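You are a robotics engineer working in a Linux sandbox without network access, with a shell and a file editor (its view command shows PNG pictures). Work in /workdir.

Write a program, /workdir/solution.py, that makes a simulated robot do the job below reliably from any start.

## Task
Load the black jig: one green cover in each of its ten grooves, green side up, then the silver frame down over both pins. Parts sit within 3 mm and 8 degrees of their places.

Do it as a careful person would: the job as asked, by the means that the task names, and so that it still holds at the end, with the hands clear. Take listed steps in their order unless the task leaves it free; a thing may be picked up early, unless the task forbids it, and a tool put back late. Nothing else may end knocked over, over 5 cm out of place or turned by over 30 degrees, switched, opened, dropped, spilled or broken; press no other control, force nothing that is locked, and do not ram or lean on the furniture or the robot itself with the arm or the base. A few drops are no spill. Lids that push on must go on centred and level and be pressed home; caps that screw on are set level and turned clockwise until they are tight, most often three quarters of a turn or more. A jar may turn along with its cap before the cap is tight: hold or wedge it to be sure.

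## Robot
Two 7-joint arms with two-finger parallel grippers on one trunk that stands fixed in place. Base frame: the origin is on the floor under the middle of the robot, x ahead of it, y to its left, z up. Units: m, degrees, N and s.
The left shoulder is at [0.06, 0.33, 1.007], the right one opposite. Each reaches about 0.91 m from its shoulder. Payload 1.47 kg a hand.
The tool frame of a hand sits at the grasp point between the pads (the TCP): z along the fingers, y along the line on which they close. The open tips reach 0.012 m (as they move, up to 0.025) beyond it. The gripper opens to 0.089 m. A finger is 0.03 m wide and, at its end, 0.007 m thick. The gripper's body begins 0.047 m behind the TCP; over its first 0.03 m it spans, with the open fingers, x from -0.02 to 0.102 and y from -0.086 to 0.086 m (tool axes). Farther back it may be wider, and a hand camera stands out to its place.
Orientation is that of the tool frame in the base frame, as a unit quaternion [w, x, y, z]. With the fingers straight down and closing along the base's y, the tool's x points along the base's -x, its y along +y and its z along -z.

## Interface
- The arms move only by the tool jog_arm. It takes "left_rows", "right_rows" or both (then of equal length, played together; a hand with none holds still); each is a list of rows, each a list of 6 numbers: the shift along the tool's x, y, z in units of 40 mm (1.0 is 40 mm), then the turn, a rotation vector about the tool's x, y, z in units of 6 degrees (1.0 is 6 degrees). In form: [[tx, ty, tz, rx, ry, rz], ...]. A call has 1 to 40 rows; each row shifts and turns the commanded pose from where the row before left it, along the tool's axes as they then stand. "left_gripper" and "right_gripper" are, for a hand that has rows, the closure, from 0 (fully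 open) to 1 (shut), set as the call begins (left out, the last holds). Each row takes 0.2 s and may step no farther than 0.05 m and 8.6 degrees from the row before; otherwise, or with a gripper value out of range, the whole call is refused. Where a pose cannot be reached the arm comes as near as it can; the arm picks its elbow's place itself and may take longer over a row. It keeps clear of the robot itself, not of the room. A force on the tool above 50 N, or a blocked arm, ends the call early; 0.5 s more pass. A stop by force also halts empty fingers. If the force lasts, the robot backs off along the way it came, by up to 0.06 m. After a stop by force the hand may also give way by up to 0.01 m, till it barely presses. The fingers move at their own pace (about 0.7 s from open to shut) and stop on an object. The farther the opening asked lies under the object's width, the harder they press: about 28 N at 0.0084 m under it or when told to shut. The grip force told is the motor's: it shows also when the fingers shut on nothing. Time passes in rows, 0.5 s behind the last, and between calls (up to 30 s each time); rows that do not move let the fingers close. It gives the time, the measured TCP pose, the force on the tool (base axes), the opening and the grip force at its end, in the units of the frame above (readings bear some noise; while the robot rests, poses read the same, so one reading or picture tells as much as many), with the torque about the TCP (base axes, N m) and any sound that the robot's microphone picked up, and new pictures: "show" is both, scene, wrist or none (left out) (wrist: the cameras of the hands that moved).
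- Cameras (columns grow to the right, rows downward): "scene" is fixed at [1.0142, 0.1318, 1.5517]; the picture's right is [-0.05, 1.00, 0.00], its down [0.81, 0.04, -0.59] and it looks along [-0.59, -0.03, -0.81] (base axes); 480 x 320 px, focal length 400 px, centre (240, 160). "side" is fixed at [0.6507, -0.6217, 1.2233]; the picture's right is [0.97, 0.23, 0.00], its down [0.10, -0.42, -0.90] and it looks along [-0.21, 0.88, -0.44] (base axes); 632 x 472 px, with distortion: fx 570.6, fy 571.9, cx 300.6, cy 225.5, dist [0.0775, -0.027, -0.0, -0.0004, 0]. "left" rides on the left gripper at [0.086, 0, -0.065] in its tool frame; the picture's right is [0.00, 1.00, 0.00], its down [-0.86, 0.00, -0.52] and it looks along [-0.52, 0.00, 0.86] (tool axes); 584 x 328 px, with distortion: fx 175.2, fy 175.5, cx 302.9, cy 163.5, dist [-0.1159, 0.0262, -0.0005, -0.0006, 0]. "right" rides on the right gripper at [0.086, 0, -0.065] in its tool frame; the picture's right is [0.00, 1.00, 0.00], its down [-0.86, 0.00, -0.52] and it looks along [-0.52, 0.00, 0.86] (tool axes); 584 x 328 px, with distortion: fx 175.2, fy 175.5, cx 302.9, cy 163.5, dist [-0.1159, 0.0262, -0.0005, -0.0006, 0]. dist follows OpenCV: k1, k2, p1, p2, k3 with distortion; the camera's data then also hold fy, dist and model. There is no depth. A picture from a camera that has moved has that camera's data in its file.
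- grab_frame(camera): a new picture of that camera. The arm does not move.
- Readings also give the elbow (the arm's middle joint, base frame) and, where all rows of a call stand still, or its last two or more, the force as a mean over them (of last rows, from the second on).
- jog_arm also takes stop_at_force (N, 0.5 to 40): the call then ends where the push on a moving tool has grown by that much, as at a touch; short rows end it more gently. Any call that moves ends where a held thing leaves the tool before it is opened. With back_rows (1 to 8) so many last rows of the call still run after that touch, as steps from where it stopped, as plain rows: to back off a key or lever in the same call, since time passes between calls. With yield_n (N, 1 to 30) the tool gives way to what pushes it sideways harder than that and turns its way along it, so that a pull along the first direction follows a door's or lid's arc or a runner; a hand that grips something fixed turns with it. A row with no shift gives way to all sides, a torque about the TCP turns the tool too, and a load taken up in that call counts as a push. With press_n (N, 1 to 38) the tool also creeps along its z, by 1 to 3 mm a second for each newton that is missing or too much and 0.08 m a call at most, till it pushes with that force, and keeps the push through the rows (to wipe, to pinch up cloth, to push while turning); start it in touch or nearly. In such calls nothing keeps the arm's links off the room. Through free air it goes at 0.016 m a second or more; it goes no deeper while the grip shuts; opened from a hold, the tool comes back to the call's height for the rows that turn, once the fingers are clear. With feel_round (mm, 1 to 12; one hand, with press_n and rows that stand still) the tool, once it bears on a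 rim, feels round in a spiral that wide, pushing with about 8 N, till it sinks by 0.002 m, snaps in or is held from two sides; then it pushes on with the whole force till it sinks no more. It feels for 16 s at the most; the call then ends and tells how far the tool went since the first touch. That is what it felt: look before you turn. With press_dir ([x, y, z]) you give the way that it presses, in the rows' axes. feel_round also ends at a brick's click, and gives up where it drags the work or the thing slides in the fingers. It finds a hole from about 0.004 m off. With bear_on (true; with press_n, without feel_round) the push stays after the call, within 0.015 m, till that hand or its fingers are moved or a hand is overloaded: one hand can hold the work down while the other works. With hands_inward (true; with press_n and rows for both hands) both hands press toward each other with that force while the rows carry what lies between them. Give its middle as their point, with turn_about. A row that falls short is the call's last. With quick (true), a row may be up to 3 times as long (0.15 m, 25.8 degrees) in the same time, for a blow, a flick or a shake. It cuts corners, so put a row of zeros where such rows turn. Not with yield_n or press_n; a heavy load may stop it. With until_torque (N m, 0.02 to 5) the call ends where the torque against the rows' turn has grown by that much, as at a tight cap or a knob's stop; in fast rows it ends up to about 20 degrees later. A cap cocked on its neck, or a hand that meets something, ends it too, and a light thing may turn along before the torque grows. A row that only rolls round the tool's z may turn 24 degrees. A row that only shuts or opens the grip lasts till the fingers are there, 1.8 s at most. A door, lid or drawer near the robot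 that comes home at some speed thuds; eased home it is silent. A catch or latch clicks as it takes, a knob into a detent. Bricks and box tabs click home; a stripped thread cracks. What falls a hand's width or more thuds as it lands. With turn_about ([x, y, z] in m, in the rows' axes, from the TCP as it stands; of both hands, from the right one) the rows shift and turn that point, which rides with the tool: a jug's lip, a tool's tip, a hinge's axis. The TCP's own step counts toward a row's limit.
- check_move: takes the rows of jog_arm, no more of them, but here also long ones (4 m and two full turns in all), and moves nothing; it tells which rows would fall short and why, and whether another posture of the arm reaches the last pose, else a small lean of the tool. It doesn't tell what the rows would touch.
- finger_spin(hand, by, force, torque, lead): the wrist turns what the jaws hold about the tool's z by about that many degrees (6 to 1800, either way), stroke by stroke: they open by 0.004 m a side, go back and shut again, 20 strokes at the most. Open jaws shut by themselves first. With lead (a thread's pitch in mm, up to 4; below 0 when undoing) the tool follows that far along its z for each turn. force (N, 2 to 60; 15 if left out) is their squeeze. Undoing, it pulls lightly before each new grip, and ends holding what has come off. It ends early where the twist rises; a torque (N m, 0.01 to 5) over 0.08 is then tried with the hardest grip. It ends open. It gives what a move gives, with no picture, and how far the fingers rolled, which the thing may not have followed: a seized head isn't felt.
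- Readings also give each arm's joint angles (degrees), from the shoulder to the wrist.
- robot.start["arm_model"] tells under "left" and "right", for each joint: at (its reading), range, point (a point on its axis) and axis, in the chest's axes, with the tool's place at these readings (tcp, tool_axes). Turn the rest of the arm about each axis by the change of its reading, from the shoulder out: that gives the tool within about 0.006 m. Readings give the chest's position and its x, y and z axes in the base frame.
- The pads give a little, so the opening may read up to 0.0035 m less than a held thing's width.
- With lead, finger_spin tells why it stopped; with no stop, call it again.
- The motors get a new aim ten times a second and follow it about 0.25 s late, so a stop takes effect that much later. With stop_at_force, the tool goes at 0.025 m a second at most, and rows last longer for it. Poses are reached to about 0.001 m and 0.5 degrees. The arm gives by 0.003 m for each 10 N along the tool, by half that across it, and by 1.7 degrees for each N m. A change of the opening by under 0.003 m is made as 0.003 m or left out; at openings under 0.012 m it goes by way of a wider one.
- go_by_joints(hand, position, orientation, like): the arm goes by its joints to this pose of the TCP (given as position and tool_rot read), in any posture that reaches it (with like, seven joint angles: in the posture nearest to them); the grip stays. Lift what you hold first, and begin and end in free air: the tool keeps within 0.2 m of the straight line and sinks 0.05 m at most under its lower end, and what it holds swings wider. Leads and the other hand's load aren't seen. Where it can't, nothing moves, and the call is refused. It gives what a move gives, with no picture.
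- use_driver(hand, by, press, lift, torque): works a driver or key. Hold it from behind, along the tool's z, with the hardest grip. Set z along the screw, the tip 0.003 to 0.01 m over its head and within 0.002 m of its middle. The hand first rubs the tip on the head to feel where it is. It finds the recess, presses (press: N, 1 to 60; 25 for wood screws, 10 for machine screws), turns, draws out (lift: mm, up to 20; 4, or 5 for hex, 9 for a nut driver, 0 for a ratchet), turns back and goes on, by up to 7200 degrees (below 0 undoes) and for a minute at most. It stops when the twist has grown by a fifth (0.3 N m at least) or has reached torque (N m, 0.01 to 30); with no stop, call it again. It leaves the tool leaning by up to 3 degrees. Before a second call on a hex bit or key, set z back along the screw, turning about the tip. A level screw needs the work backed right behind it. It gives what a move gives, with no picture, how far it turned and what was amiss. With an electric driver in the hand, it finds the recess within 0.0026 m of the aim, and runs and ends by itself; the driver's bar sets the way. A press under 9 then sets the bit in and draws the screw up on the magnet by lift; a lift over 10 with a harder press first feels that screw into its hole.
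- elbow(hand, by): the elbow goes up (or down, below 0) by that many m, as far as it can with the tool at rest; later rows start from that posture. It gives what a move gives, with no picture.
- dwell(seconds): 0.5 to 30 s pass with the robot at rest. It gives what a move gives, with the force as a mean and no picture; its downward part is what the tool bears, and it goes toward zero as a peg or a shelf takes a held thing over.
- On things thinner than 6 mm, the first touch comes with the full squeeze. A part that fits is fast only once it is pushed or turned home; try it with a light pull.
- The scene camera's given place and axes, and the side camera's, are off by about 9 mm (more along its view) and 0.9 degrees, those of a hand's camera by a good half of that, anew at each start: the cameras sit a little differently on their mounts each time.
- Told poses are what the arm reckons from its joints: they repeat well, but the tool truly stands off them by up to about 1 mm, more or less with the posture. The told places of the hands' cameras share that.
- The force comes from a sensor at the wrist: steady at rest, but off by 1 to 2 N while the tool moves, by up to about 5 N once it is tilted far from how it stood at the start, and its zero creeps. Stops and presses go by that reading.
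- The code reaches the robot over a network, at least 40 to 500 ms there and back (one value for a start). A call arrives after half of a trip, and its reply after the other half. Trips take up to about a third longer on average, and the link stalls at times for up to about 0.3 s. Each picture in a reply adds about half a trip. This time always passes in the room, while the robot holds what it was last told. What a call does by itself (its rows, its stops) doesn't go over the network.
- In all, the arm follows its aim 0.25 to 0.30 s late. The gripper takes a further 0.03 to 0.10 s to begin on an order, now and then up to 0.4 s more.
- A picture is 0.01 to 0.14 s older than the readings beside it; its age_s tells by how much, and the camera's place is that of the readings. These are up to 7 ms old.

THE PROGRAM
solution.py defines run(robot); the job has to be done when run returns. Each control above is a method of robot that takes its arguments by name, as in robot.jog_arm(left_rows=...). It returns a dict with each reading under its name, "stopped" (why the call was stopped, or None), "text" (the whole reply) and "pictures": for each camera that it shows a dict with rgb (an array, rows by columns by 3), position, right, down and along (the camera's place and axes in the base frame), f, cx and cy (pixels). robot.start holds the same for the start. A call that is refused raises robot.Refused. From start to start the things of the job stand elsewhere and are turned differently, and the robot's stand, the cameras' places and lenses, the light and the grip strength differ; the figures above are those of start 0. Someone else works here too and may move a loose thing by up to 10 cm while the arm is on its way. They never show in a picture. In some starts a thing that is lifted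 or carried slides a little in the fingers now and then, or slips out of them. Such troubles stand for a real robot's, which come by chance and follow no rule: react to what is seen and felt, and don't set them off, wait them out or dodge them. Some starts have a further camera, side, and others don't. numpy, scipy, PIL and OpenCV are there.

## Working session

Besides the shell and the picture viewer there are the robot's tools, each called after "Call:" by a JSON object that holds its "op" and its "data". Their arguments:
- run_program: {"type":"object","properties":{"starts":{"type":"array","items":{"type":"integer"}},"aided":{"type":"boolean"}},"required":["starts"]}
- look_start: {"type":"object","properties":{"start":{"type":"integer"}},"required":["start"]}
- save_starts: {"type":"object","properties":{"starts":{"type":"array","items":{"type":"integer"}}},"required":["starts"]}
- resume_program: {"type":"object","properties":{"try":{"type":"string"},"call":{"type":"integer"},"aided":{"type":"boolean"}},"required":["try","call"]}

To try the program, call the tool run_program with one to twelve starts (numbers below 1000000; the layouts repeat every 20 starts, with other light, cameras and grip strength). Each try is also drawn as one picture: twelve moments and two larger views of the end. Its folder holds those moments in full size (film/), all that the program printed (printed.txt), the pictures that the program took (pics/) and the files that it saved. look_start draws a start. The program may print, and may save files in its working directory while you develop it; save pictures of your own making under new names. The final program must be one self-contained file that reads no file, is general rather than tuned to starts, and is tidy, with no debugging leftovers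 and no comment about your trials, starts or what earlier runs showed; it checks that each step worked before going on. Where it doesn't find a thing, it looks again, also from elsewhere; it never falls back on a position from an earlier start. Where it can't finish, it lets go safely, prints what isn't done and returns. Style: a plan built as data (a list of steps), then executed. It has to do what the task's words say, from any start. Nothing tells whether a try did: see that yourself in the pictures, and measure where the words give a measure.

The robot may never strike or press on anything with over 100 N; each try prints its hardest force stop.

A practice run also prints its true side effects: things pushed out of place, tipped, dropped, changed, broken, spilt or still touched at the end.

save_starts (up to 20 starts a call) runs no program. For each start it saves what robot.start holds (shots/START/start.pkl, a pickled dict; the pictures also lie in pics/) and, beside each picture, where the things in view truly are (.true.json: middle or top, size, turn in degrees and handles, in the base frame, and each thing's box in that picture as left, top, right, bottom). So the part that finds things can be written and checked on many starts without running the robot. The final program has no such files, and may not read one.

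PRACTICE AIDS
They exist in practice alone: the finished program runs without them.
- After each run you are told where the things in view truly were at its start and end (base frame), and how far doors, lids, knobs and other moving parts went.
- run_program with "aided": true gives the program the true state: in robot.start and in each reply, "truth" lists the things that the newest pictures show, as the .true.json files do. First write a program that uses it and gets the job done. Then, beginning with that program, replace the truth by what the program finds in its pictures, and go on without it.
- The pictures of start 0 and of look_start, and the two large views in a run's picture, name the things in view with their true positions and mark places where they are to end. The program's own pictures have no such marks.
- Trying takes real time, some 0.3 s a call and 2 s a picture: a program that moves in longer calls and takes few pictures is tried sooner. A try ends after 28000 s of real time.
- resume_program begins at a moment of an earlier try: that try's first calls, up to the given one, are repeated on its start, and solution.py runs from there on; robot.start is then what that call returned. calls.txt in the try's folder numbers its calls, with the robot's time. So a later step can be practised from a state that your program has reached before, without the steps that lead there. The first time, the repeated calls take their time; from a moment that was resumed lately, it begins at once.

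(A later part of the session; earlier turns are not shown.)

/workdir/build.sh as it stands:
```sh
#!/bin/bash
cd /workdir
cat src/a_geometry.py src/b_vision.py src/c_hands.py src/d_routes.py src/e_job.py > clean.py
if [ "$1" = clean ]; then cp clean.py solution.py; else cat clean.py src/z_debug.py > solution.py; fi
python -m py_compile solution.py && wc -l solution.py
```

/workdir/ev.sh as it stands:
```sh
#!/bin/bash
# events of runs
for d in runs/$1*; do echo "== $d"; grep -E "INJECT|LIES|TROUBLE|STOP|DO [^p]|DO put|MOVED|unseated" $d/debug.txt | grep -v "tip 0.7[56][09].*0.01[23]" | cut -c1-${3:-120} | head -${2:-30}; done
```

```bash
cd /workdir; cat src/c_hands.py src/d_routes.py
```

```text
# ---------------------------------------------------------------- the hands

STILL = [0.0] * 6
ROW_UNITS = (40, 40, 40, 6, 6, 6)
MOST_ROWS = 40

# Where the fingertips stand for a look: so far before the place, and so far above all the parts.
Stance = namedtuple("Stance", "yaw lean back height")


class Hand:
    """One arm with its gripper and its camera."""

    def __init__(self, robot, name):
        self.robot, self.name, self.reply = robot, name, robot.start
        model = robot.start["arm_model"][name]
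        self.shoulder = np.add(robot.start["chest position"], model["point"][1])
        self.wrist_sense = np.sign(model["axis"][6][2])
        self.height_error = 0.0
        self.lens = Lens(robot.start["pictures"][name], self.pose)
        self.told_mount = self.lens.mount

    def reading(self, name):
        return self.reply[f"{self.name}_{name}"]

    @property
    def pose(self):
        w, x, y, z = self.reading("tool_rot")
        return rigid(np.subtract(self.reading("position"), (0, 0, self.height_error)),
                     Rotation.from_quat((x, y, z, w)).as_rotvec(degrees=True))

    @property
    def opening(self):
        return self.reading("gripper_width")

    @property
    def tip_height(self):
        return tip_height(self.pose, self.opening)

    def outward(self, tool):
        dx, dy = tool[:2, 3] - self.shoulder[:2]
        return np.degrees(np.arctan2(dy, dx))

    def wrist_of(self, tool):
        return moved(tool, (0, 0, -WRIST_BEHIND)) - self.shoulder

    def stretch(self, tool):
        x, y, z = self.wrist_of(tool)
        return np.hypot(np.hypot(x, y) - WRIST_ASIDE, z)

    def strain(self, tool):
        """How awkward a tool pose is: near 0 when easy, infinite when out of reach."""
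        stretch = (self.stretch(tool) - EASY_STRETCH) / (FULL_STRETCH - EASY_STRETCH)
        twist = abs(wrapped(heading(tool) - self.outward(tool))) / WRIST_TURN
        return np.inf if max(stretch, twist) > 1 else 2 * max(0.0, stretch) + twist ** 2

    def within_reach(self, tool):
        """The pose, drawn level toward the shoulder as far as easy reach needs."""
        inward = -self.wrist_of(tool) * (1, 1, 0)
        while self.stretch(tool) > EASY_STRETCH:
            tool = shifted(tool, inward / 200)
        return tool

    def rows_to(self, target, stride):
        """A straight line to a pose; the hand swings round on the side that its wrist allows."""
        start = self.pose
        wrist, outward = self.wrist_sense * self.reading("joint angles")[6], self.outward(target)
        swing = outward + wrapped(heading(target) - outward) - wrist - wrapped(heading(start) - wrist)
        lean = twist_between(rigid(turn=(0, 0, swing)) @ start, target)[3:]
        shift = target[:3, 3] - start[:3, 3]
        count = 1 + int(max(np.linalg.norm(shift) / stride, (abs(swing) + np.linalg.norm(lean)) / 7))
        path = []
        for share in np.linspace(0, 1, count + 1):
            path.append(rigid(turn=(0, 0, share * swing)) @ start @ rigid(turn=share * lean))
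            path[-1][:3, 3] = start[:3, 3] + share * shift
        return [(twist_between(*pair) / ROW_UNITS).tolist() for pair in zip(path, path[1:])]

    def play(self, rows, **options):
        """Returns why the rows were stopped, or None."""
        for first in range(0, len(rows), MOST_ROWS):
            part = {f"{self.name}_rows": rows[first:first + MOST_ROWS]}
            self.reply = self.robot.jog_arm(**part, **options)
            if self.reply["stopped"]:
                return self.reply["stopped"]
        return None

    def move(self, target, stride=30 * MM):
        """Go to a pose through free air."""
        for _ in range(3):
            stopped = self.play(self.rows_to(target, stride) + [STILL])
            if stopped:
                raise Trouble(f"the {self.name} hand was stopped ({stopped})")
            if is_near(self.pose, target, 4 * MM, 2):
                return
        raise Trouble(f"the {self.name} hand did not get where it was sent")

    def settle(self, target):
        """Take out what is left of the error near a pose."""
        for _ in range(5):
            if is_near(self.pose, target, 0.45 * MM, 0.4):
                return
            self.move(target)

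    def feel_toward(self, target, stride=3 * MM, force=2.5):
        """Go slowly toward a pose. Returns whether a touch ended the way."""
        return bool(self.play(self.rows_to(target, stride) + [STILL], stop_at_force=force))

    def rub(self, shifts):
        """Press lightly along the fingers and slide by each of some shifts in turn."""
        rows = [STILL] * 5
        for shift in shifts:
            count = 1 + int(np.linalg.norm(shift) / (2 * MM))
            rows += [(twist_between(self.pose, shifted(self.pose, shift / count)) / ROW_UNITS).tolist()] * count
        self.play(rows + [STILL] * 3, press_n=4, stop_at_force=15)

    def rise(self, by):
        if by > 0:
            self.move(raised(self.pose, by), 12 * MM)

    def rise_clear(self, margin=0.0):
        self.rise(CLEAR + margin - self.tip_height)

    def open_to(self, opening):
        closure = float(np.clip(1 - opening / FULL_OPENING, 0, 1))
        self.play([STILL] * 4, **{f"{self.name}_gripper": closure})

    def look(self):
        self.play([STILL], show="wrist")
        return View(self.reply["pictures"][self.name]["rgb"], self.lens, self.pose, self.opening)

    def look_at(self, place, stance):
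        """Look at a place with the fingers open."""
        if self.opening < FULL_OPENING - 3 * MM:
            self.open_to(FULL_OPENING)
        height = max(CLEAR, place[2, 3] + 35 * MM) + stance.height
        tips = level(*place[:2, 3], height, stance.yaw) @ rigid((-stance.back, 0, 0))
        self.move(self.within_reach(tool_for(tips, stance.lean, FULL_OPENING)), 40 * MM)
        return self.look()


# ---------------------------------------------------------------- grips and routes

# tool: the tool's pose in the part's frame; width: what the fingers close on; approach, squeeze and
# release: the openings asked before, while and after holding; cost: how little the grip is liked.
Grip = namedtuple("Grip", "tool width approach squeeze release cost")
Route = namedtuple("Route", "cost hand grip start end")
COVER_LEANS = (12, 18, 24, 30, 36)


def cover_grip(cover, ahead, depth, lean, cost=0.0):
    """The fingertips' corner goes so far ahead of a cover's middle, and so far under its underside."""
    corner = rigid((ahead, 0, max(-depth, BENCH + 0.2 * MM - cover[2, 3])))
    return Grip(tool_for(corner, lean, COVER_WIDTH), COVER_WIDTH, 24 * MM, 8.9 * MM, 17.8 * MM, cost)


def cover_grips(cover, attempt):
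    """Grips across a cover; each new attempt takes it at another place."""
    ahead = (-6 * MM, 10 * MM, -18 * MM)[attempt % 3]
    return [cover_grip(cover, ahead, 1.5 * MM, lean, 0.4 * rank) for rank, lean in enumerate(COVER_LEANS)]


def end_cover_grips(cover, attempt):
    """Grips for the two grooves beside the pins, where the fingers must keep off the middle."""
    return [cover_grip(cover, max(10, 4.5 + 17 * np.tan(np.radians(lean))) * MM + attempt % 3 * 3 * MM,
                       0, lean, 0.4 * rank) for rank, lean in enumerate(COVER_LEANS)]


def turning_grip(lean):
    """A grip on a cover's end, with the camera lowered."""
    tool = tool_for(rigid((24 * MM, 0, 0.2 * MM)), lean, COVER_WIDTH) @ rigid((-2 * FINGER_HALF_WIDTH, 0, 0))
    return Grip(tool, COVER_WIDTH, 24 * MM, 8.9 * MM, 36 * MM, 0)


def frame_grips(_, attempt):
    """Grips across the frame and, for a longer reach, on one of its end bars."""
    grips, aside = [], (0, 25 * MM, -25 * MM)[attempt % 3]
    for rank, lean in enumerate((0, 10, 20)):
        corner = rigid((aside - FINGER_HALF_WIDTH * (1 - lean / 30), 0, 1.5 * MM))
        grips.append(Grip(tool_for(corner, lean, FRAME_WIDTH), FRAME_WIDTH, 72 * MM, 0, 66 * MM, 0.3 * rank))
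    for (rank, lean), end in itertools.product(enumerate((20, 28, 36)), (1, -1)):
        corner = level(end * PIN_PLACE, 0, 1.5 * MM, 90) @ rigid((-7 * MM, 0, 0))
        tool = tool_for(corner, lean, FRAME_END_BAR)
        grips.append(Grip(tool, FRAME_END_BAR, 30 * MM, 0, 27 * MM, 2.5 + 0.4 * rank))
    return grips


def best_route(hands, grips, source, goals):
    """The easiest way for one hand to take a part from a pose to one of some others."""
    ends = [end for goal in goals for end in both_ways(goal)]
    routes = [Route(grip.cost + hand.strain(start @ grip.tool) + hand.strain(end @ grip.tool),
                    hand, grip, start, end)
              for hand, grip, start, end in itertools.product(hands, grips, both_ways(source), ends)]
    routes = [route for route in routes if np.isfinite(route.cost)]
    if not routes:
        raise Trouble("no hand can take a part to its place")
    return min(routes, key=lambda route: route.cost)


def hovering(shape, part):
    """A part's pose when it is lifted clear of all the others."""
    return at_height(part, max(CLEAR, part[2, 3] + 15 * MM) + shape.half_length * np.sin(np.radians(tilt(part))))
```

```bash
cd /workdir; sed -n 1,290p src/e_job.py
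```

```text
# ---------------------------------------------------------------- the job

LEFT, RIGHT = 0, 1
PARKING = [tool_for(level(0.35, y, 1.0, 0), 0, FULL_OPENING) for y in (0.5, -0.5)]
LOOKOUTS = [(LEFT, 0.60, 0.14), (RIGHT, 0.60, -0.10), (LEFT, 0.52, 0.28), (LEFT, 0.66, 0.02),
            (RIGHT, 0.50, -0.02), (RIGHT, 0.66, -0.24), (LEFT, 0.68, 0.34)]
OVERVIEW = Stance(0, 24, 0.07, 0.13)
CLOSE_UP = Stance(0, 18, 0.065, 0.005)
THREE_SIDES = [Stance(-65, 14, 0.01, 0.005), Stance(5, 20, 0.035, 0.005), Stance(65, 14, 0.01, 0.005)]
ALL_ROUND = [Stance(0, 26, 0.08, 0.07), Stance(-35, 8, 0.06, 0.03), *THREE_SIDES, Stance(35, 8, 0.06, 0.03)]
ASIDE = 70 * MM
# Where the frame is tried on the pins: along and across the jig in mm, and a turn in degrees.
FRAME_TRIALS = [(0, 0, 0), (0, 1.3, 0), (0, -1.3, 0), (1.3, 0, 0), (-1.3, 0, 0), (0, 0, 0.7), (0, 0, -0.7)]
# The tool's leans when it takes an upturned cover and when it lets it go.
TURNING_LEANS = -20, 80

# A part in a hand: its pose in the tool frame, and the route that it is on.
Load = namedtuple("Load", "shape pose route")


class Job:
    """The steps of the job, and what is known about the parts."""

    def __init__(self, robot):
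        self.hands = [Hand(robot, "left"), Hand(robot, "right")]
        self.lookouts = list(LOOKOUTS)
        self.attempts = []
        self.load = self.frame_home = None
        self.forget()

    def forget(self):
        self.jig, self.grooves, self.covers, self.overviews = None, {}, [], []

    def attempts_at(self, place):
        return sum(apart(place, earlier) < 14 * MM for earlier in self.attempts)

    # -------- the hands' turns

    def park(self, hand):
        parking = PARKING[self.hands.index(hand)]
        if not is_near(hand.pose, parking, 10 * MM, 5):
            hand.rise_clear(20 * MM)
            hand.move(parking, 40 * MM)

    def park_both(self):
        for hand in self.hands:
            self.park(hand)

    def call(self, hand):
        """Give the bench to one hand."""
        self.park(self.hands[1 - self.hands.index(hand)])
        return hand

    def call_nearest(self, place):
        return self.call(min(self.hands, key=lambda hand: np.linalg.norm(place[:3, 3] - hand.shoulder)))

    # -------- getting to know the hands

    def calibrate(self, side):
        """Feel for the bench, then find how the camera sits on the hand."""
        hand = self.call(self.hands[side])
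        hand.lens.mount = hand.told_mount
        for x, y in [place for owner, *place in self.lookouts if owner == side]:
            view = hand.look_at(level(x, y, BENCH, 0), OVERVIEW)
            parts = [(shape, pose) for shape in (JIG, FRAME) for pose in search_bench(view, shape)[:1]]
            if parts:
                break
        else:
            raise Trouble("neither the jig nor the frame was found")
        shape, pose = min(parts, key=lambda part: np.linalg.norm(part[1][:3, 3] - hand.shoulder))
        self.feel_bench(hand, view, pose)
        seen = self.circle(hand, shape, laid_flat(pose, BENCH), ALL_ROUND)
        if triangulate(shape, seen, laid_flat(seen[0][1], BENCH), LYING, MOUNT_PLAY)[1] > 0.6:
            raise Trouble(f"the {hand.name} camera's pictures of the {shape.name} do not agree")

    def feel_bench(self, hand, view, part):
        """Touch a bare spot near a part, to learn at what reading the fingertips meet the bench."""
        for spot in bare_spots(view, part, 25 * MM):
            touch = tool_for(spot @ rigid((-12 * MM, 0, 0)), 12, COVER_WIDTH)
            if hand.stretch(touch) < EASY_STRETCH:
                break
        else:
            raise Trouble("no bare bench was found to feel")
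        hand.open_to(COVER_WIDTH)
        hand.move(raised(touch, CLEAR - BENCH))
        touched = hand.feel_toward(raised(touch, 8 * MM)) or hand.feel_toward(raised(touch, -8 * MM), MM)
        error = hand.tip_height - BENCH
        hand.rise_clear()
        under = Plan(hand.look_at(spot, CLOSE_UP), spot, 16 * MM, 15 * MM, MM)
        green = np.mean(under.rgb[..., 1] > under.rgb[..., 0] + 12)
        if not touched or abs(error) > 6 * MM or green < 0.97:
            raise Trouble("the bench was not felt where it was seen")
        hand.height_error += error

    # -------- finding the parts

    def survey(self):
        """Pictures from high above the bench, each taken when it is first needed."""
        for number, (side, x, y) in enumerate(self.lookouts):
            if number == len(self.overviews):
                self.overviews.append(self.call(self.hands[side]).look_at(level(x, y, BENCH, 0), OVERVIEW))
            yield self.overviews[number]

    def find(self, shape):
        for view in self.survey():
            for pose in search_bench(view, shape):
                return pose
        raise Trouble(f"the {shape.name} was not found")

    def spot(self, view, shape, near):
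        """The pose that one view gives for the part nearest to a place, or None."""
        window = 2 * shape.half_length, shape.half_length + shape.half_width
        poses = search(view, shape, near, window, self.seated_covers() if shape is COVER else ())
        return turned_like(min(poses, key=lambda pose: apart(pose, near)), near) if poses else None

    def circle(self, hand, shape, near, stances):
        """Views of a part from several sides, each with the pose that it gives."""
        views = [hand.look_at(near, stance._replace(yaw=stance.yaw + hand.outward(near))) for stance in stances]
        seen = [(view, pose) for view in views if (pose := self.spot(view, shape, near)) is not None]
        if len(seen) < 0.6 * len(stances):
            raise Trouble(f"the {shape.name} is not where it was")
        return seen

    def examine(self, shape, near):
        """The pose of a part that may lie at any height and slope."""
        seen = self.circle(self.call_nearest(near), shape, near, THREE_SIDES)
        pose, misfit = triangulate(shape, seen, seen[-1][1], shape.freedom)
        if misfit > 1.4:
            raise Trouble(f"the pictures of the {shape.name} do not agree")
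        return pose

    def sight(self, hand, shape, near):
        """The pose of a part that the hand hovers over, or None unless it plainly lies flat."""
        view = hand.look()
        pose = self.spot(view, shape, near)
        if pose is None:
            raise Trouble(f"the {shape.name} is not where it was")
        for z in (shape.usual_z, BENCH):
            if abs(pose[2, 3] - z) < 4.5 * MM and tilt(pose) < 4 and shape is not UPTURNED:
                return fit([view], shape, laid_flat(pose, z)).pose
        return None

    def follow_jig(self, view):
        """Bring the jig's pose up to date; it is loose and may have been moved."""
        found = fit([view], JIG, self.jig)
        if not is_sure(found):
            pose = self.spot(view, JIG, self.jig)
            if pose is None:
                raise Trouble("the jig is not where it was")
            found = fit([view], JIG, laid_flat(pose, BENCH))
        self.jig = found.pose

    def jig_stays(self, view):
        """Whether a view from close above the jig, which shows its ends poorly, agrees with its pose."""
        found = fit([view], JIG, self.jig)
        along, across, _, _, _, turn = abs(twist_between(self.jig, found.pose))
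        return is_sure(found, 0.3) and along < 6 and across < 2 and turn < 1.5

    def look_across(self, part):
        """A close view of the jig or the frame, along the grooves."""
        hand = self.call_nearest(part)
        yaw = hand.outward(part) + wrapped(heading(part) + 90 - hand.outward(part), 180)
        return hand.look_at(laid_flat(part, BENCH), CLOSE_UP._replace(yaw=yaw))

    def inspect_grooves(self):
        if self.jig is None:
            self.jig = laid_flat(self.find(JIG), BENCH)
        for _ in range(3):
            before, view = self.jig, self.look_across(self.jig)
            self.follow_jig(view)
            if is_near(before, self.jig, 25 * MM, 15):
                break
        self.grooves = {number: groove_state(view, groove_pose(self.jig, number)) for number in range(GROOVES)}
        return view

    def grooves_that_are(self, wanted):
        return [number for number, state in self.grooves.items() if state == wanted]

    def seated_covers(self):
        return [groove_pose(self.jig, number) for number in self.grooves_that_are(SEATED)]

    def find_covers(self):
        """List the loose covers. If some are missing, look for pale backs that two views agree on."""
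        def add(shape, pose):
            if all(kind is not shape or apart(pose, known) > 20 * MM for kind, known in self.covers):
                self.covers.append((shape, pose))

        for view in self.survey():
            for pose in search_bench(view, COVER, self.seated_covers()):
                add(COVER, fit([view], COVER, laid_flat(pose, RAIL_TOP)).pose)
            if len(self.covers) + len(self.seated_covers()) >= GROOVES:
                return
        backs = [pose for view in self.overviews for pose in search_upturned(view)]
        for pose, other in itertools.combinations(backs, 2):
            if apart(pose, other) < 20 * MM and pose[0, 3] < self.jig[0, 3] + 75 * MM:
                add(UPTURNED, laid_flat(pose, RAIL_TOP))
        if not self.covers:
            raise Trouble("no loose cover was found")

    # -------- taking and carrying

    def pick(self, shape, grips_for, source, goals):
        """Take a part in the way that suits one of the goals best."""
        attempt, examined = self.attempts_at(source), False
        self.attempts.append(source)
        for _ in range(4):
            route = best_route(self.hands, grips_for(source, attempt), source, goals)
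            hand, grip, part = self.call(route.hand), route.grip, route.start
            hand.open_to(grip.approach)
            hand.move(hovering(shape, part) @ grip.tool)
            if examined:
                break
            source = self.sight(hand, shape, part)
            if source is None:
                source, examined = self.examine(shape, part), True
            elif is_near(part, source, 8 * MM, 8):
                part = source
                hand.move(hovering(shape, part) @ grip.tool)
                break
        else:
            raise Trouble(f"the {shape.name} does not stay in its place")
        self.grasp(shape, route._replace(start=part))
        return hand

    def grasp(self, shape, route):
        _, hand, grip, part, _ = route
        target = part @ grip.tool
        if hand.feel_toward(target):
            closing = tip_reach(grip.width) - tip_reach(grip.approach)
            target = at_height(target, hand.pose[2, 3] + closing + 0.5 * MM)
            if tip_height(inverse(part) @ target, grip.width) > min(shape.height, 5 * MM):
                raise Trouble(f"the fingers met something on their way to the {shape.name}")
        hand.settle(target)
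        hand.open_to(grip.squeeze)
        self.load, self.overviews = Load(shape, inverse(target) @ part, route), []
        self.check_grip()
        hand.rise(hovering(shape, part)[2, 3] - part[2, 3])
        self.check_grip()

    def is_holding(self):
        route = self.load.route
        return abs(route.hand.opening - route.grip.width) < 2 * MM

    def check_grip(self):
        if not self.is_holding():
            raise Trouble(f"the {self.load.shape.name} is not in the fingers")

    def sight_load(self):
        """Measure how the part sits in the hand. Returns the view, with the part masked."""
        shape, pose, route = self.load
        view = route.hand.look()
        self.check_grip()
        found = fit([view], shape, view.tool @ pose, PINCHED, 7)
        if not is_sure(found, 0.3):
            raise Trouble(f"the {shape.name} has shifted in the fingers")
        self.load = Load(shape, inverse(view.tool) @ found.pose, route)
        view.hide_held(shape, found.pose)
        return view

    def tool_to_put(self, part):
        return turned_like(part, self.load.route.end) @ inverse(self.load.pose)

    def bring_to_jig(self, goal_of):
        """Carry the load to the jig's side, look from there, and go on to above its place."""
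        shape, hand = self.load.shape, self.load.route.hand
        for _ in range(3):
            before, above = self.jig, self.tool_to_put(hovering(shape, goal_of(self.jig)))
            hand.move(min((shifted(above, side * self.jig[:3, 1]) for side in (ASIDE, -ASIDE)),
                          key=lambda tool: apart(tool @ hand.lens.mount, self.jig) + hand.strain(tool)))
            self.follow_jig(self.sight_load())
            if is_near(before, self.jig, 15 * MM, 10):
                break
        above = self.tool_to_put(hovering(shape, goal_of(self.jig)))
        if not np.isfinite(hand.strain(above)):
            raise Trouble(f"the jig is out of the {hand.name} hand's reach")
        hand.move(above)

    def let_go(self):
        route, self.load = self.load.route, None
        route.hand.open_to(route.grip.release)
        route.hand.rise(max(CLEAR + 2 * MM - route.hand.tip_height, 10 * MM))

    def put_down(self, place):
        """Set the load down by feel: at a place or, if the hand can't get there, where it is."""
        shape, pose, route = self.load
        try:
            route.hand.rise_clear()
            route.hand.move(hovering(shape, place) @ inverse(pose))
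```

```bash
cd /workdir; sed -n 291,540p src/e_job.py; cat src/z_debug.py src/x_inject.py; cat dbg.py
```

```text
        finally:
            if self.is_holding():
                route.hand.feel_toward(at_height(route.hand.pose @ pose, BENCH) @ inverse(pose), 2 * MM, 2)
            self.let_go()

    def recover(self):
        """Put back what a hand holds, lift the hands off the parts and forget where these were."""
        self.forget()
        self.lookouts.append(self.lookouts.pop(0))
        if self.load is not None and self.is_holding():
            self.put_down(self.load.route.start)
        self.load = None
        for hand in self.hands:
            hand.rise_clear()

    # -------- the covers

    def load_covers(self, count):
        """See to it that so many covers are seated, and that none lies askew on the jig."""
        for _ in range(2 * GROOVES):
            if not self.grooves:
                self.inspect_grooves()
            if self.grooves_that_are(UNSEATED):
                self.tidy_jig()
            elif len(self.grooves_that_are(SEATED)) >= count:
                return
            else:
                self.take_next_cover()
        raise Trouble("the covers do not stay in their grooves")

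    def take_next_cover(self):
        """Work from left to right, and leave covers that gave trouble for later."""
        if not self.covers:
            self.find_covers()
        self.covers.sort(key=lambda known: (self.attempts_at(known[1]), known[0] is UPTURNED, -known[1][1, 3]))
        shape, cover = self.covers.pop(0)
        if self.attempts_at(cover) % 4 == 2:
            self.make_room(shape, cover)
        elif shape is UPTURNED:
            self.turn_over(cover)
        else:
            self.load_groove(cover)

    def load_groove(self, cover):
        """Put a cover into the empty groove that is farthest from the right hand."""
        def groove(jig):
            return groove_pose(jig, number)

        def tool_to_drop():
            tool = self.tool_to_put(groove(self.jig))
            return raised(tool, FRAME_SEAT + 1.4 * MM - tip_height(tool, COVER_WIDTH))

        number = max(self.grooves_that_are(EMPTY),
                     key=lambda k: np.linalg.norm(groove_pose(self.jig, k)[:3, 3] - self.hands[RIGHT].shoulder))
        grips_for = end_cover_grips if number in (0, GROOVES - 1) else cover_grips
        hand = self.pick(COVER, grips_for, cover, [groove(self.jig)])
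        for attempt in range(3):
            before = self.jig
            self.bring_to_jig(groove)
            touched = hand.feel_toward(tool_to_drop())
            view = self.sight_load()
            if not touched and (self.jig_stays(view) or attempt and is_near(before, self.jig, MM, 0.5)):
                break
            hand.rise_clear()
        else:
            raise Trouble("the cover could not be brought down to its groove")
        hand.settle(tool_to_drop())
        self.check_grip()
        self.let_go()
        self.grooves[number] = groove_state(hand.look(), groove(self.jig))
        if self.grooves[number] != SEATED:
            self.forget()

    def tidy_jig(self):
        """Take off a cover that lies across the jig, or press home one that leans in its groove."""
        view, seated = self.inspect_grooves(), self.seated_covers()
        grooves = [groove_pose(self.jig, number) for number in self.grooves_that_are(UNSEATED)]
        if not grooves:
            return
        leaning = [(cover, groove) for groove in grooves if (cover := cover_along(view, groove, seated)) is not None]
        leaning = [(cover, groove) for cover, groove in leaning if self.attempts_at(cover) % 4 < 3]
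        strays = [(UPTURNED, pose) for pose in search_upturned(view)]
        strays += [(COVER, pose) for pose in search(view, COVER, self.jig, (0.15, 0.10), seated)
                   if not any(is_near(laid_flat(pose, COVER_SEAT), turned_like(cover, pose), 8 * MM, 7)
                              for cover, _ in leaning)]
        strays = [(shape, pose) for shape, pose in strays
                  if any(apart(pose, groove) < 65 * MM for groove in grooves)]
        if strays:
            self.set_aside(*min(strays, key=lambda stray: self.attempts_at(stray[1])))
        elif leaning:
            cover, groove = min(leaning, key=lambda pair: self.attempts_at(pair[0]))
            self.rub_cover(cover, [groove[:3, 3] - cover[:3, 3]])
        else:
            raise Trouble("something lies on the grooves")
        self.forget()

    def rub_cover(self, cover, shifts):
        """Press on a cover with the shut fingers and slide it about."""
        self.attempts.append(cover)
        _, hand, grip, cover, _ = best_route(self.hands, cover_grips(cover, 0), cover, [cover])
        self.call(hand).open_to(0)
        hand.move(hovering(COVER, cover) @ grip.tool)
        if not hand.feel_toward(raised(cover, 16 * MM) @ grip.tool):
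            hand.feel_toward(raised(cover, 4 * MM) @ grip.tool, MM)
        hand.rub(shifts)
        hand.rise_clear()

    def make_room(self, shape, cover):
        """Rub a cover to both sides, to part it from what lies too close for a finger."""
        cover = self.examine(shape, cover)
        self.rub_cover(cover, [by * MM * cover[:3, 1] for by in (13, -26, 13)])
        self.forget()

    def set_aside(self, shape, cover):
        """Lay a cover on the bare bench."""
        spots = [spot @ rigid(turn=(0, 0, yaw)) for view in itertools.islice(self.survey(), 2)
                 for spot in itertools.islice(bare_spots(view, self.jig, 42 * MM), 1) for yaw in (0, 45, 90, 135)]
        self.pick(shape, cover_grips, cover, spots)
        self.put_down(self.load.route.end)

    def turn_over(self, cover):
        """Take an upturned cover by one end, stand it on the other, past upright, and let it tip over."""
        hand, grip = self.call(self.hands[LEFT]), turning_grip(TURNING_LEANS[0])
        aside = level(self.jig[0, 3] - 0.02, max(0.1, self.jig[1, 3]) + 0.25, BENCH, 0)
        spots = bare_spots(hand.look_at(aside, OVERVIEW), aside, 55 * MM)
        places = (spot @ rigid(turn=(0, 0, hand.outward(spot) - turn)) for spot in spots for turn in (55, 75))
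        places = list(itertools.islice((place for place in places if hand.strain(place @ grip.tool) < 0.5), 1))
        try:
            best_route(self.hands, cover_grips(cover, 0), cover, places)
        except Trouble:
            return self.set_aside(UPTURNED, cover)
        self.pick(UPTURNED, cover_grips, cover, places)
        self.put_down(self.load.route.end)
        cover = laid_flat(self.examine(UPTURNED, places[0]), BENCH)
        self.call(hand).open_to(grip.approach)
        hand.move(hovering(COVER, cover) @ grip.tool)
        self.grasp(UPTURNED, Route(0, hand, grip, cover, cover))
        half_length = rigid((COVER.half_length, 0, 0))
        upright = cover @ half_length @ rigid(turn=(0, TURNING_LEANS[0] - TURNING_LEANS[1], 0)) @ half_length
        hand.rise(50 * MM)
        hand.move(raised(upright, 45 * MM) @ grip.tool)
        hand.feel_toward(raised(upright, 8 * MM) @ grip.tool)
        self.let_go()
        hand.rise(80 * MM)
        self.forget()

    def check_covers(self):
        self.inspect_grooves()
        self.load_covers(GROOVES)

    # -------- the frame

    def seat_frame(self):
        def seat(jig):
            return at_height(jig, FRAME_SEAT)

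        if self.frame_home is None:
            self.frame_home = laid_flat(self.find(FRAME), BENCH)
        elif self.frame_has_landed():
            return
        if not self.grooves:
            self.check_covers()
        frame = laid_flat(self.find(FRAME), BENCH)
        # The held frame will hide the pins, so measure the jig first, from the very pose that places it.
        _, hand, grip, _, end = best_route(self.hands, frame_grips(frame, 0), frame, [seat(self.jig)])
        self.call(hand).open_to(FULL_OPENING)
        hand.move(hovering(FRAME, end) @ grip.tool)
        self.follow_jig(hand.look())
        measured = self.jig
        self.pick(FRAME, frame_grips, frame, [seat(self.jig)])
        self.bring_to_jig(seat)
        if is_near(measured, self.jig, 3 * MM, 1.5):
            self.jig = measured
        self.lower_over_pins()
        self.let_go()
        if not self.frame_is_seated(seat(self.jig)):
            raise Trouble("the frame is not seated")

    def lower_over_pins(self):
        hand = self.load.route.hand
        for along, across, turn in FRAME_TRIALS:
            place = self.jig @ level(along * MM, across * MM, 0, turn)
            self.sight_load()
            hand.settle(self.tool_to_put(at_height(place, PIN_TOP + 4 * MM)))
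            hand.feel_toward(self.tool_to_put(at_height(place, FRAME_SEAT - MM)), MM, 4)
            self.check_grip()
            if (hand.pose @ self.load.pose)[2, 3] < FRAME_SEAT + 3 * MM:
                return
            hand.rise_clear()
        raise Trouble("the frame did not go down over the pins")

    def frame_has_landed(self):
        """After a mishap: whether the frame is seated after all. If it lies askew, take it off."""
        frame = self.examine(FRAME, self.find(FRAME))
        if frame[2, 3] > BENCH + 3 * MM:
            if self.frame_is_seated(frame):
                return True
            self.pick(FRAME, frame_grips, frame, [self.frame_home])
            self.put_down(self.load.route.end)
        return False

    def frame_is_seated(self, near):
        """Whether the frame lies flat on the covers, with all ten of them behind its window."""
        view = self.look_across(near)
        found = fit([view], FRAME, near, ANYHOW)
        grooves = [groove_pose(laid_flat(found.pose, BENCH), number) for number in range(GROOVES)]
        patches = [Plan(view, raised(groove, COVER.height), 10 * MM, 4 * MM, MM) for groove in grooves]
        return (is_sure(found) and abs(found.pose[2, 3] - FRAME_SEAT) < 3 * MM and tilt(found.pose) < 1.8
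                and all(cover_or_glare(patch.rgb).mean() > 0.5 for patch in patches))


Step = namedtuple("Step", "what action arguments")
TRIES = 10

PLAN = [
    Step("turn the hands to the bench", Job.park_both, ()),
    Step("calibrate the right hand", Job.calibrate, (RIGHT,)),
    Step("calibrate the left hand", Job.calibrate, (LEFT,)),
    *[Step(f"seat cover {count}", Job.load_covers, (count,)) for count in range(1, GROOVES + 1)],
    Step("check all ten covers", Job.check_covers, ()),
    Step("put the frame over the pins", Job.seat_frame, ()),
    Step("take the hands clear", Job.park_both, ()),
]


def carry_out(job, step, robot):
    """Try a step a few times. Returns whether it worked."""
    for _ in range(TRIES):
        try:
            step.action(job, *step.arguments)
            return True
        except (Trouble, robot.Refused) as trouble:
            print(f"{step.what}: {trouble}")
        try:
            job.recover()
        except (Trouble, robot.Refused) as trouble:
            print(f"making room for another try: {trouble}")
    return False


def run(robot):
    job = Job(robot)
    for number, step in enumerate(PLAN):
        if not carry_out(job, step, robot):
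            carry_out(job, PLAN[-1], robot)
            print("Not done: " + "; ".join(step.what for step in PLAN[number:-1]))
            return
    print("Done: ten covers are seated and the frame is down over both pins.")


# ================= practice logging (not part of the final program)
import pickle, sys, time as _time, traceback
_LOG, _VIEWS, _OUT = [], [], open("debug.txt", "w")
_STATE = {"truth": [], "t": 0, "calls": 0}
def _say(*a):
    print(f"[{_STATE['t']:.0f}s c{_STATE['calls']}]", *a, file=_OUT, flush=True)
def _r(x, n=1):
    return np.round(np.asarray(x, float), n).tolist()
_NAMES = {"jig": "black grooved jig", "frame": "hold-down frame", "cover": "green cover", "upturned cover": "green cover"}
def _true(shape, pose, truth=None):
    ts = [t for t in (truth if truth is not None else _STATE["truth"]) if t["name"] == _NAMES[shape.name]]
    if not ts: return ""
    t = min(ts, key=lambda t: np.linalg.norm(np.array(t["centre"][:2]) - pose[:2, 3]))
    return f"err {_r((pose[:3,3]-[*t['centre'][:2], t['foot_top_z'][0]])*1e3)} {wrapped(heading(pose)-t['yaw'],180):.1f} tilt {t['tilt']}"
_play = Hand.play
def _play2(self, rows, **o):
    s = _play(self, rows, **o)
    _STATE["t"] = self.reply["time_s"]; _STATE["calls"] += 1 + (len(rows) - 1) // 40
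    if self.reply.get("truth"):
        _STATE["truth"] = self.reply["truth"]
        for t in self.reply["truth"]:
            if t["name"] in ("black grooved jig", "hold-down frame", "ribbed cover rest"):
                p = np.r_[t["centre"], t["yaw"] / 1000]; o = _STATE.get(t["name"], p); _STATE[t["name"]] = p
                if np.abs(p - o).max() > 0.0015 and t["centre"][2] < 0.78: _say("MOVED", t["name"], _r((p - o) * 1e3))
    if self.reply.get("sound"): _say("SOUND", self.reply["sound"])
    if "hear" in self.reply["text"] or "sound" in self.reply["text"]: _say("TEXT", [l for l in self.reply["text"].split("\n") if "hear" in l or "sound" in l])
    if s: _say("STOP", self.name, _r(self.pose[:3, 3], 4), "tip", round(self.tip_height, 4), self.reading("ft_force"), self.opening, s[:150])
    return s
Hand.play = _play2
_look = Hand.look
def _look2(self):
    v = _look(self); v.number = len(_VIEWS)
    _VIEWS.append(dict(hand=self.name, rgb=np.asarray(self.reply["pictures"][self.name]["rgb"], np.uint8), tool=v.tool, opening=v.opening,
                       mount=self.lens.mount, truth=self.reply.get("truth"), by=sys._getframe(1).f_code.co_name, call=_STATE["calls"], q=self.reading("joint angles")))
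    _say("look", v.number, self.name, _VIEWS[-1]["by"], _r(v.tool[:3, 3], 3), f"yaw {heading(v.tool):.0f} lean {tilt(v.tool):.0f} w {self.opening} F {self.reading('grasp_force')}", _r(self.reading("joint angles"), 0), "elbow", _r(self.reading("elbow"), 2))
    return v
Hand.look = _look2
_fit = fit
def fit(views, shape, guess, freedom=LYING, radius=6):
    f = _fit(views, shape, guess, freedom, radius)
    by = sys._getframe(1).f_code.co_name
    if by not in ("<listcomp>", "search", "find_covers", "groove_state"):
        _say("   fit", by, shape.name, "v", views[0].number, _r(f.pose[:3, 3], 4), f"{heading(f.pose):.1f} tilt {tilt(f.pose):.1f} moved", _r(twist_between(guess, f.pose), 2), f"s{f.support:.2f} v{f.shown:.2f}", _true(shape, f.pose))
    return f
_tri = triangulate
def triangulate(shape, seen, guess, freedom, mount_play=MOUNT_FIXED):
    lens = seen[0][0].lens; told = lens.mount; pose, m = _tri(shape, seen, guess, freedom, mount_play)
    _say("TRI", shape.name, len(seen), _r((lens.mount - told)[:3, 3] * 1e3, 2), _r(twist_between(told, lens.mount)[3:], 2), "misfit", round(m, 2), _r(pose[:3, 3], 4), f"{heading(pose):.1f} tilt {tilt(pose):.1f}", _true(shape, pose))
    return pose, m
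_gs = groove_state
def groove_state(view, groove):
    s = _gs(view, groove)
    if s == UNSEATED or sys._getframe(1).f_code.co_name == "load_groove": _say("   groove", _r(groove[:2, 3], 3), s, _true(COVER, groove))
    return s
def _trace(name):
    old = getattr(Job, name)
    def new(self, *a):
        _say("DO", name, *[getattr(x, "name", None) or (_r(x[:3, 3], 3) if isinstance(x, np.ndarray) else "") for x in a]); return old(self, *a)
    setattr(Job, name, new)
for _n in ("pick", "put_down", "tidy_jig", "rub_cover", "make_room", "set_aside", "turn_over", "frame_has_landed", "examine"): _trace(_n)
_recover = Job.recover
def _recover2(self):
    _say("RECOVER"); return _recover(self)
Job.recover = _recover2
_init = Trouble.__init__
def _init2(self, *a):
    _say("TROUBLE", *a); Exception.__init__(self, *a)
Trouble.__init__ = _init2
_run = run
def run(robot):
    try:
        _run(robot)
    except Exception:
        print(traceback.format_exc()[-900:])
    finally:
        pickle.dump(dict(views=_VIEWS, start=robot.start), open("views.pkl", "wb"))

# practice harness: let go of chosen loads on the way, to exercise the recovery
import random
_move = Hand.move
_INJ = dict(job=None, carries=0, left=int(INJECT), seen=None, rng=random.Random())
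_jinit = Job.__init__
def _jinit2(self, robot):
    _jinit(self, robot); _INJ["job"] = self
Job.__init__ = _jinit2
def _move2(self, target, stride=30 * MM):
    job, rng = _INJ["job"], _INJ["rng"]
    load = job.load if job else None
    if load and sys._getframe(1).f_code.co_name == "bring_to_jig" and _INJ["left"] > 0 and rng.random() < (FRAME_P if load.shape is FRAME else COVER_P):
        if load.shape is FRAME or _INJ["left"] > 1 or not FRAME_P:
            _INJ["left"] -= 1
            rows = self.rows_to(target, 12 * MM); k = rng.randrange(len(rows))
            self.play(rows[:k] + []) if k else None
            _say("INJECT", load.shape.name, _r(self.pose[:3, 3], 3))
            self.play(rows[k:] + [STILL], **{f"{self.name}_gripper": 1 - (load.route.grip.width + 0.008) / FULL_OPENING})
            self.open_to(load.route.grip.squeeze)
            self.look()
            for t in self.reply["truth"] or []:
                if t["name"] == _NAMES[load.shape.name] and (t["tilt"] > 3 or round(t["centre"][2], 3) not in (0.774, 0.776)): _say("   LIES", t["centre"], t["yaw"], t["tilt"])
            raise Trouble("injected drop")
    return _move(self, target, stride)
Hand.move = _move2
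exec(open('clean.py').read())
import pickle,glob,sys
from PIL import Image
class Rb: pass
def load(run):
    run=glob.glob(f'runs/{run}*')[0] if not run.startswith('runs') else run
    D=pickle.load(open(run+'/views.pkl','rb')); rb=Rb(); rb.start=D['start']
    out=[]
    for d in D['views']:
        lens=Hand(rb,d['hand']).lens; lens.mount=d['mount']
        v=View(d['rgb'],lens,d['tool'],d['opening']); v.d=d; out.append(v)
    return out
NAMES={"jig": "black grooved jig", "frame": "hold-down frame", "cover": "green cover", "upturned cover": "green cover"}
def true(v,shape):
    return [level(*t['centre'][:2],t['foot_top_z'][0],t['yaw']) for t in v.d['truth'] if t['name']==NAMES[shape.name]]
def draw(v,items,scale=5,margin=14,radius=3,size=None):
    im=cv2.resize(v.d['rgb'],None,fx=scale,fy=scale,interpolation=cv2.INTER_CUBIC); allp=[]
    for shape,pose in items:
        e=find_edges(v,shape,pose,radius); px=v.project(moved(pose,np.c_[shape.outline[:,:2],np.full(len(shape.outline),shape.height)])); allp.append(px)
        P=lambda p: tuple(np.round((p+0.5)*scale-0.5).astype(int).tolist())
        for p,s in zip(px,e.shown): cv2.circle(im,P(p),1,(255,0,0) if s else (0,0,255),-1)
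        for p in e.pixels: cv2.circle(im,P(p),1,(255,255,0),-1)
    a=np.vstack(allp); lo=np.maximum(a.min(0)-margin,0).astype(int)*scale; hi=(a.max(0)+margin).astype(int)*scale
    return Image.fromarray(im[lo[1]:hi[1],lo[0]:hi[0]])
def sheet(ims,out='m.png',width=1700):
    x=y=h=0; pos=[]
    for i in ims:
        if x+i.size[0]>width and x: x=0;y+=h+4;h=0
        pos.append((x,y)); x+=i.size[0]+4; h=max(h,i.size[1])
    W=Image.new('RGB',(min(width,max(p[0]+i.size[0] for p,i in zip(pos,ims))),y+h))
    for p,i in zip(pos,ims): W.paste(i,p)
    W.save(out)
def raw(v,s=1.45): return Image.fromarray(cv2.resize(v.d['rgb'],None,fx=s,fy=s,interpolation=cv2.INTER_CUBIC))
```

```bash
cd /workdir; ./build.sh; ls runs | tail -20; ./ev.sh 018_start36 40 150
```

```text
1406 solution.py
011_start26
011_start29
012_start24
012_start27
012_start31
012_start32
013_start27
014_start27
015_start27
016_start33
016_start34
016_start35
017_start34
017_start35
018_start36
018_start37
018_start38
018_start39
018_start41
018_start42
== runs/018_start36
[30s c8] STOP right [0.5448, -0.1964, 0.788] tip 0.76 [0.1, -0.1, -0.3] 0.0136 stopped in row 11 (right hand): the force on the tool changed by as muc
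[80s c31] STOP left [0.5677, 0.1401, 0.7868] tip 0.7588 [-0.2, 0.0, 0.2] 0.0128 stopped in row 12 (left hand): the force on the tool changed by as muc
[505s c305] INJECT frame [0.543, -0.004, 0.826]
[507s c306] MOVED hold-down frame [-2.0, -4.0, -31.0, -6.0]
[509s c308]    LIES [0.54, -0.008, 0.776] 90.0 19
[509s c308] TROUBLE injected drop
[510s c309] DO frame_has_landed
[518s c312] DO examine frame [0.541, -0.007, 0.771]
[544s c323] DO examine frame [0.541, -0.008, 0.772]
[571s c333] STOP right [0.5326, -0.0083, 0.8027] tip 0.7847 [0.2, 0.3, -0.1] 0.0715 stopped in row 20 (right hand): the force on the tool changed by a
[571s c333] TROUBLE the fingers met something on their way to the frame
[572s c334] DO frame_has_landed
[580s c338] DO examine frame [0.543, -0.011, 0.768]
[612s c351] DO examine frame [0.541, -0.007, 0.771]
[639s c361] STOP right [0.5328, 0.0173, 0.8023] tip 0.7843 [-0.3, 0.6, 0.3] 0.0715 stopped in row 21 (right hand): the force on the tool changed by as
[639s c361] TROUBLE the fingers met something on their way to the frame
[640s c362] DO frame_has_landed
[650s c366] DO examine frame [0.542, -0.008, 0.771]
[685s c379] DO examine frame [0.541, -0.007, 0.771]
[712s c389] STOP right [0.5345, -0.0329, 0.8006] tip 0.7827 [-0.1, 0.6, 0.2] 0.0715 stopped in row 22 (right hand): the force on the tool changed by a
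[712s c389] TROUBLE the fingers met something on their way to the frame
[713s c390] DO frame_has_landed
[720s c393] DO examine frame [0.541, -0.007, 0.772]
[746s c404] DO examine frame [0.541, -0.007, 0.771]
[774s c414] STOP right [0.5329, -0.008, 0.802] tip 0.784 [-0.4, 0.9, 0.4] 0.0715 stopped in row 21 (right hand): the force on the tool changed by as m
[774s c414] TROUBLE the fingers met something on their way to the frame
[775s c415] DO frame_has_landed
[782s c418] DO examine frame [0.539, -0.002, 0.765]
[809s c429] DO examine frame [0.541, -0.007, 0.771]
[836s c439] STOP right [0.5332, 0.0162, 0.8022] tip 0.7842 [-0.3, 0.5, 0.2] 0.0715 stopped in row 22 (right hand): the force on the tool changed by as
[836s c439] TROUBLE the fingers met something on their way to the frame
[838s c440] DO frame_has_landed
[847s c445] DO examine frame [0.542, -0.013, 0.769]
[879s c458] DO examine frame [0.541, -0.007, 0.771]
[905s c468] STOP right [0.5344, -0.0334, 0.8005] tip 0.7825 [-0.2, 0.8, 0.5] 0.0715 stopped in row 21 (right hand): the force on the tool changed by a
[905s c468] TROUBLE the fingers met something on their way to the frame
[907s c469] DO frame_has_landed
[917s c473] DO examine frame [0.542, -0.008, 0.769]
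[952s c486] DO examine frame [0.541, -0.007, 0.771]
[980s c496] STOP right [0.5344, -0.0081, 0.8018] tip 0.7838 [-0.3, 0.9, -0.7] 0.0715 stopped in row 22 (right hand): the force on the tool changed by 
```

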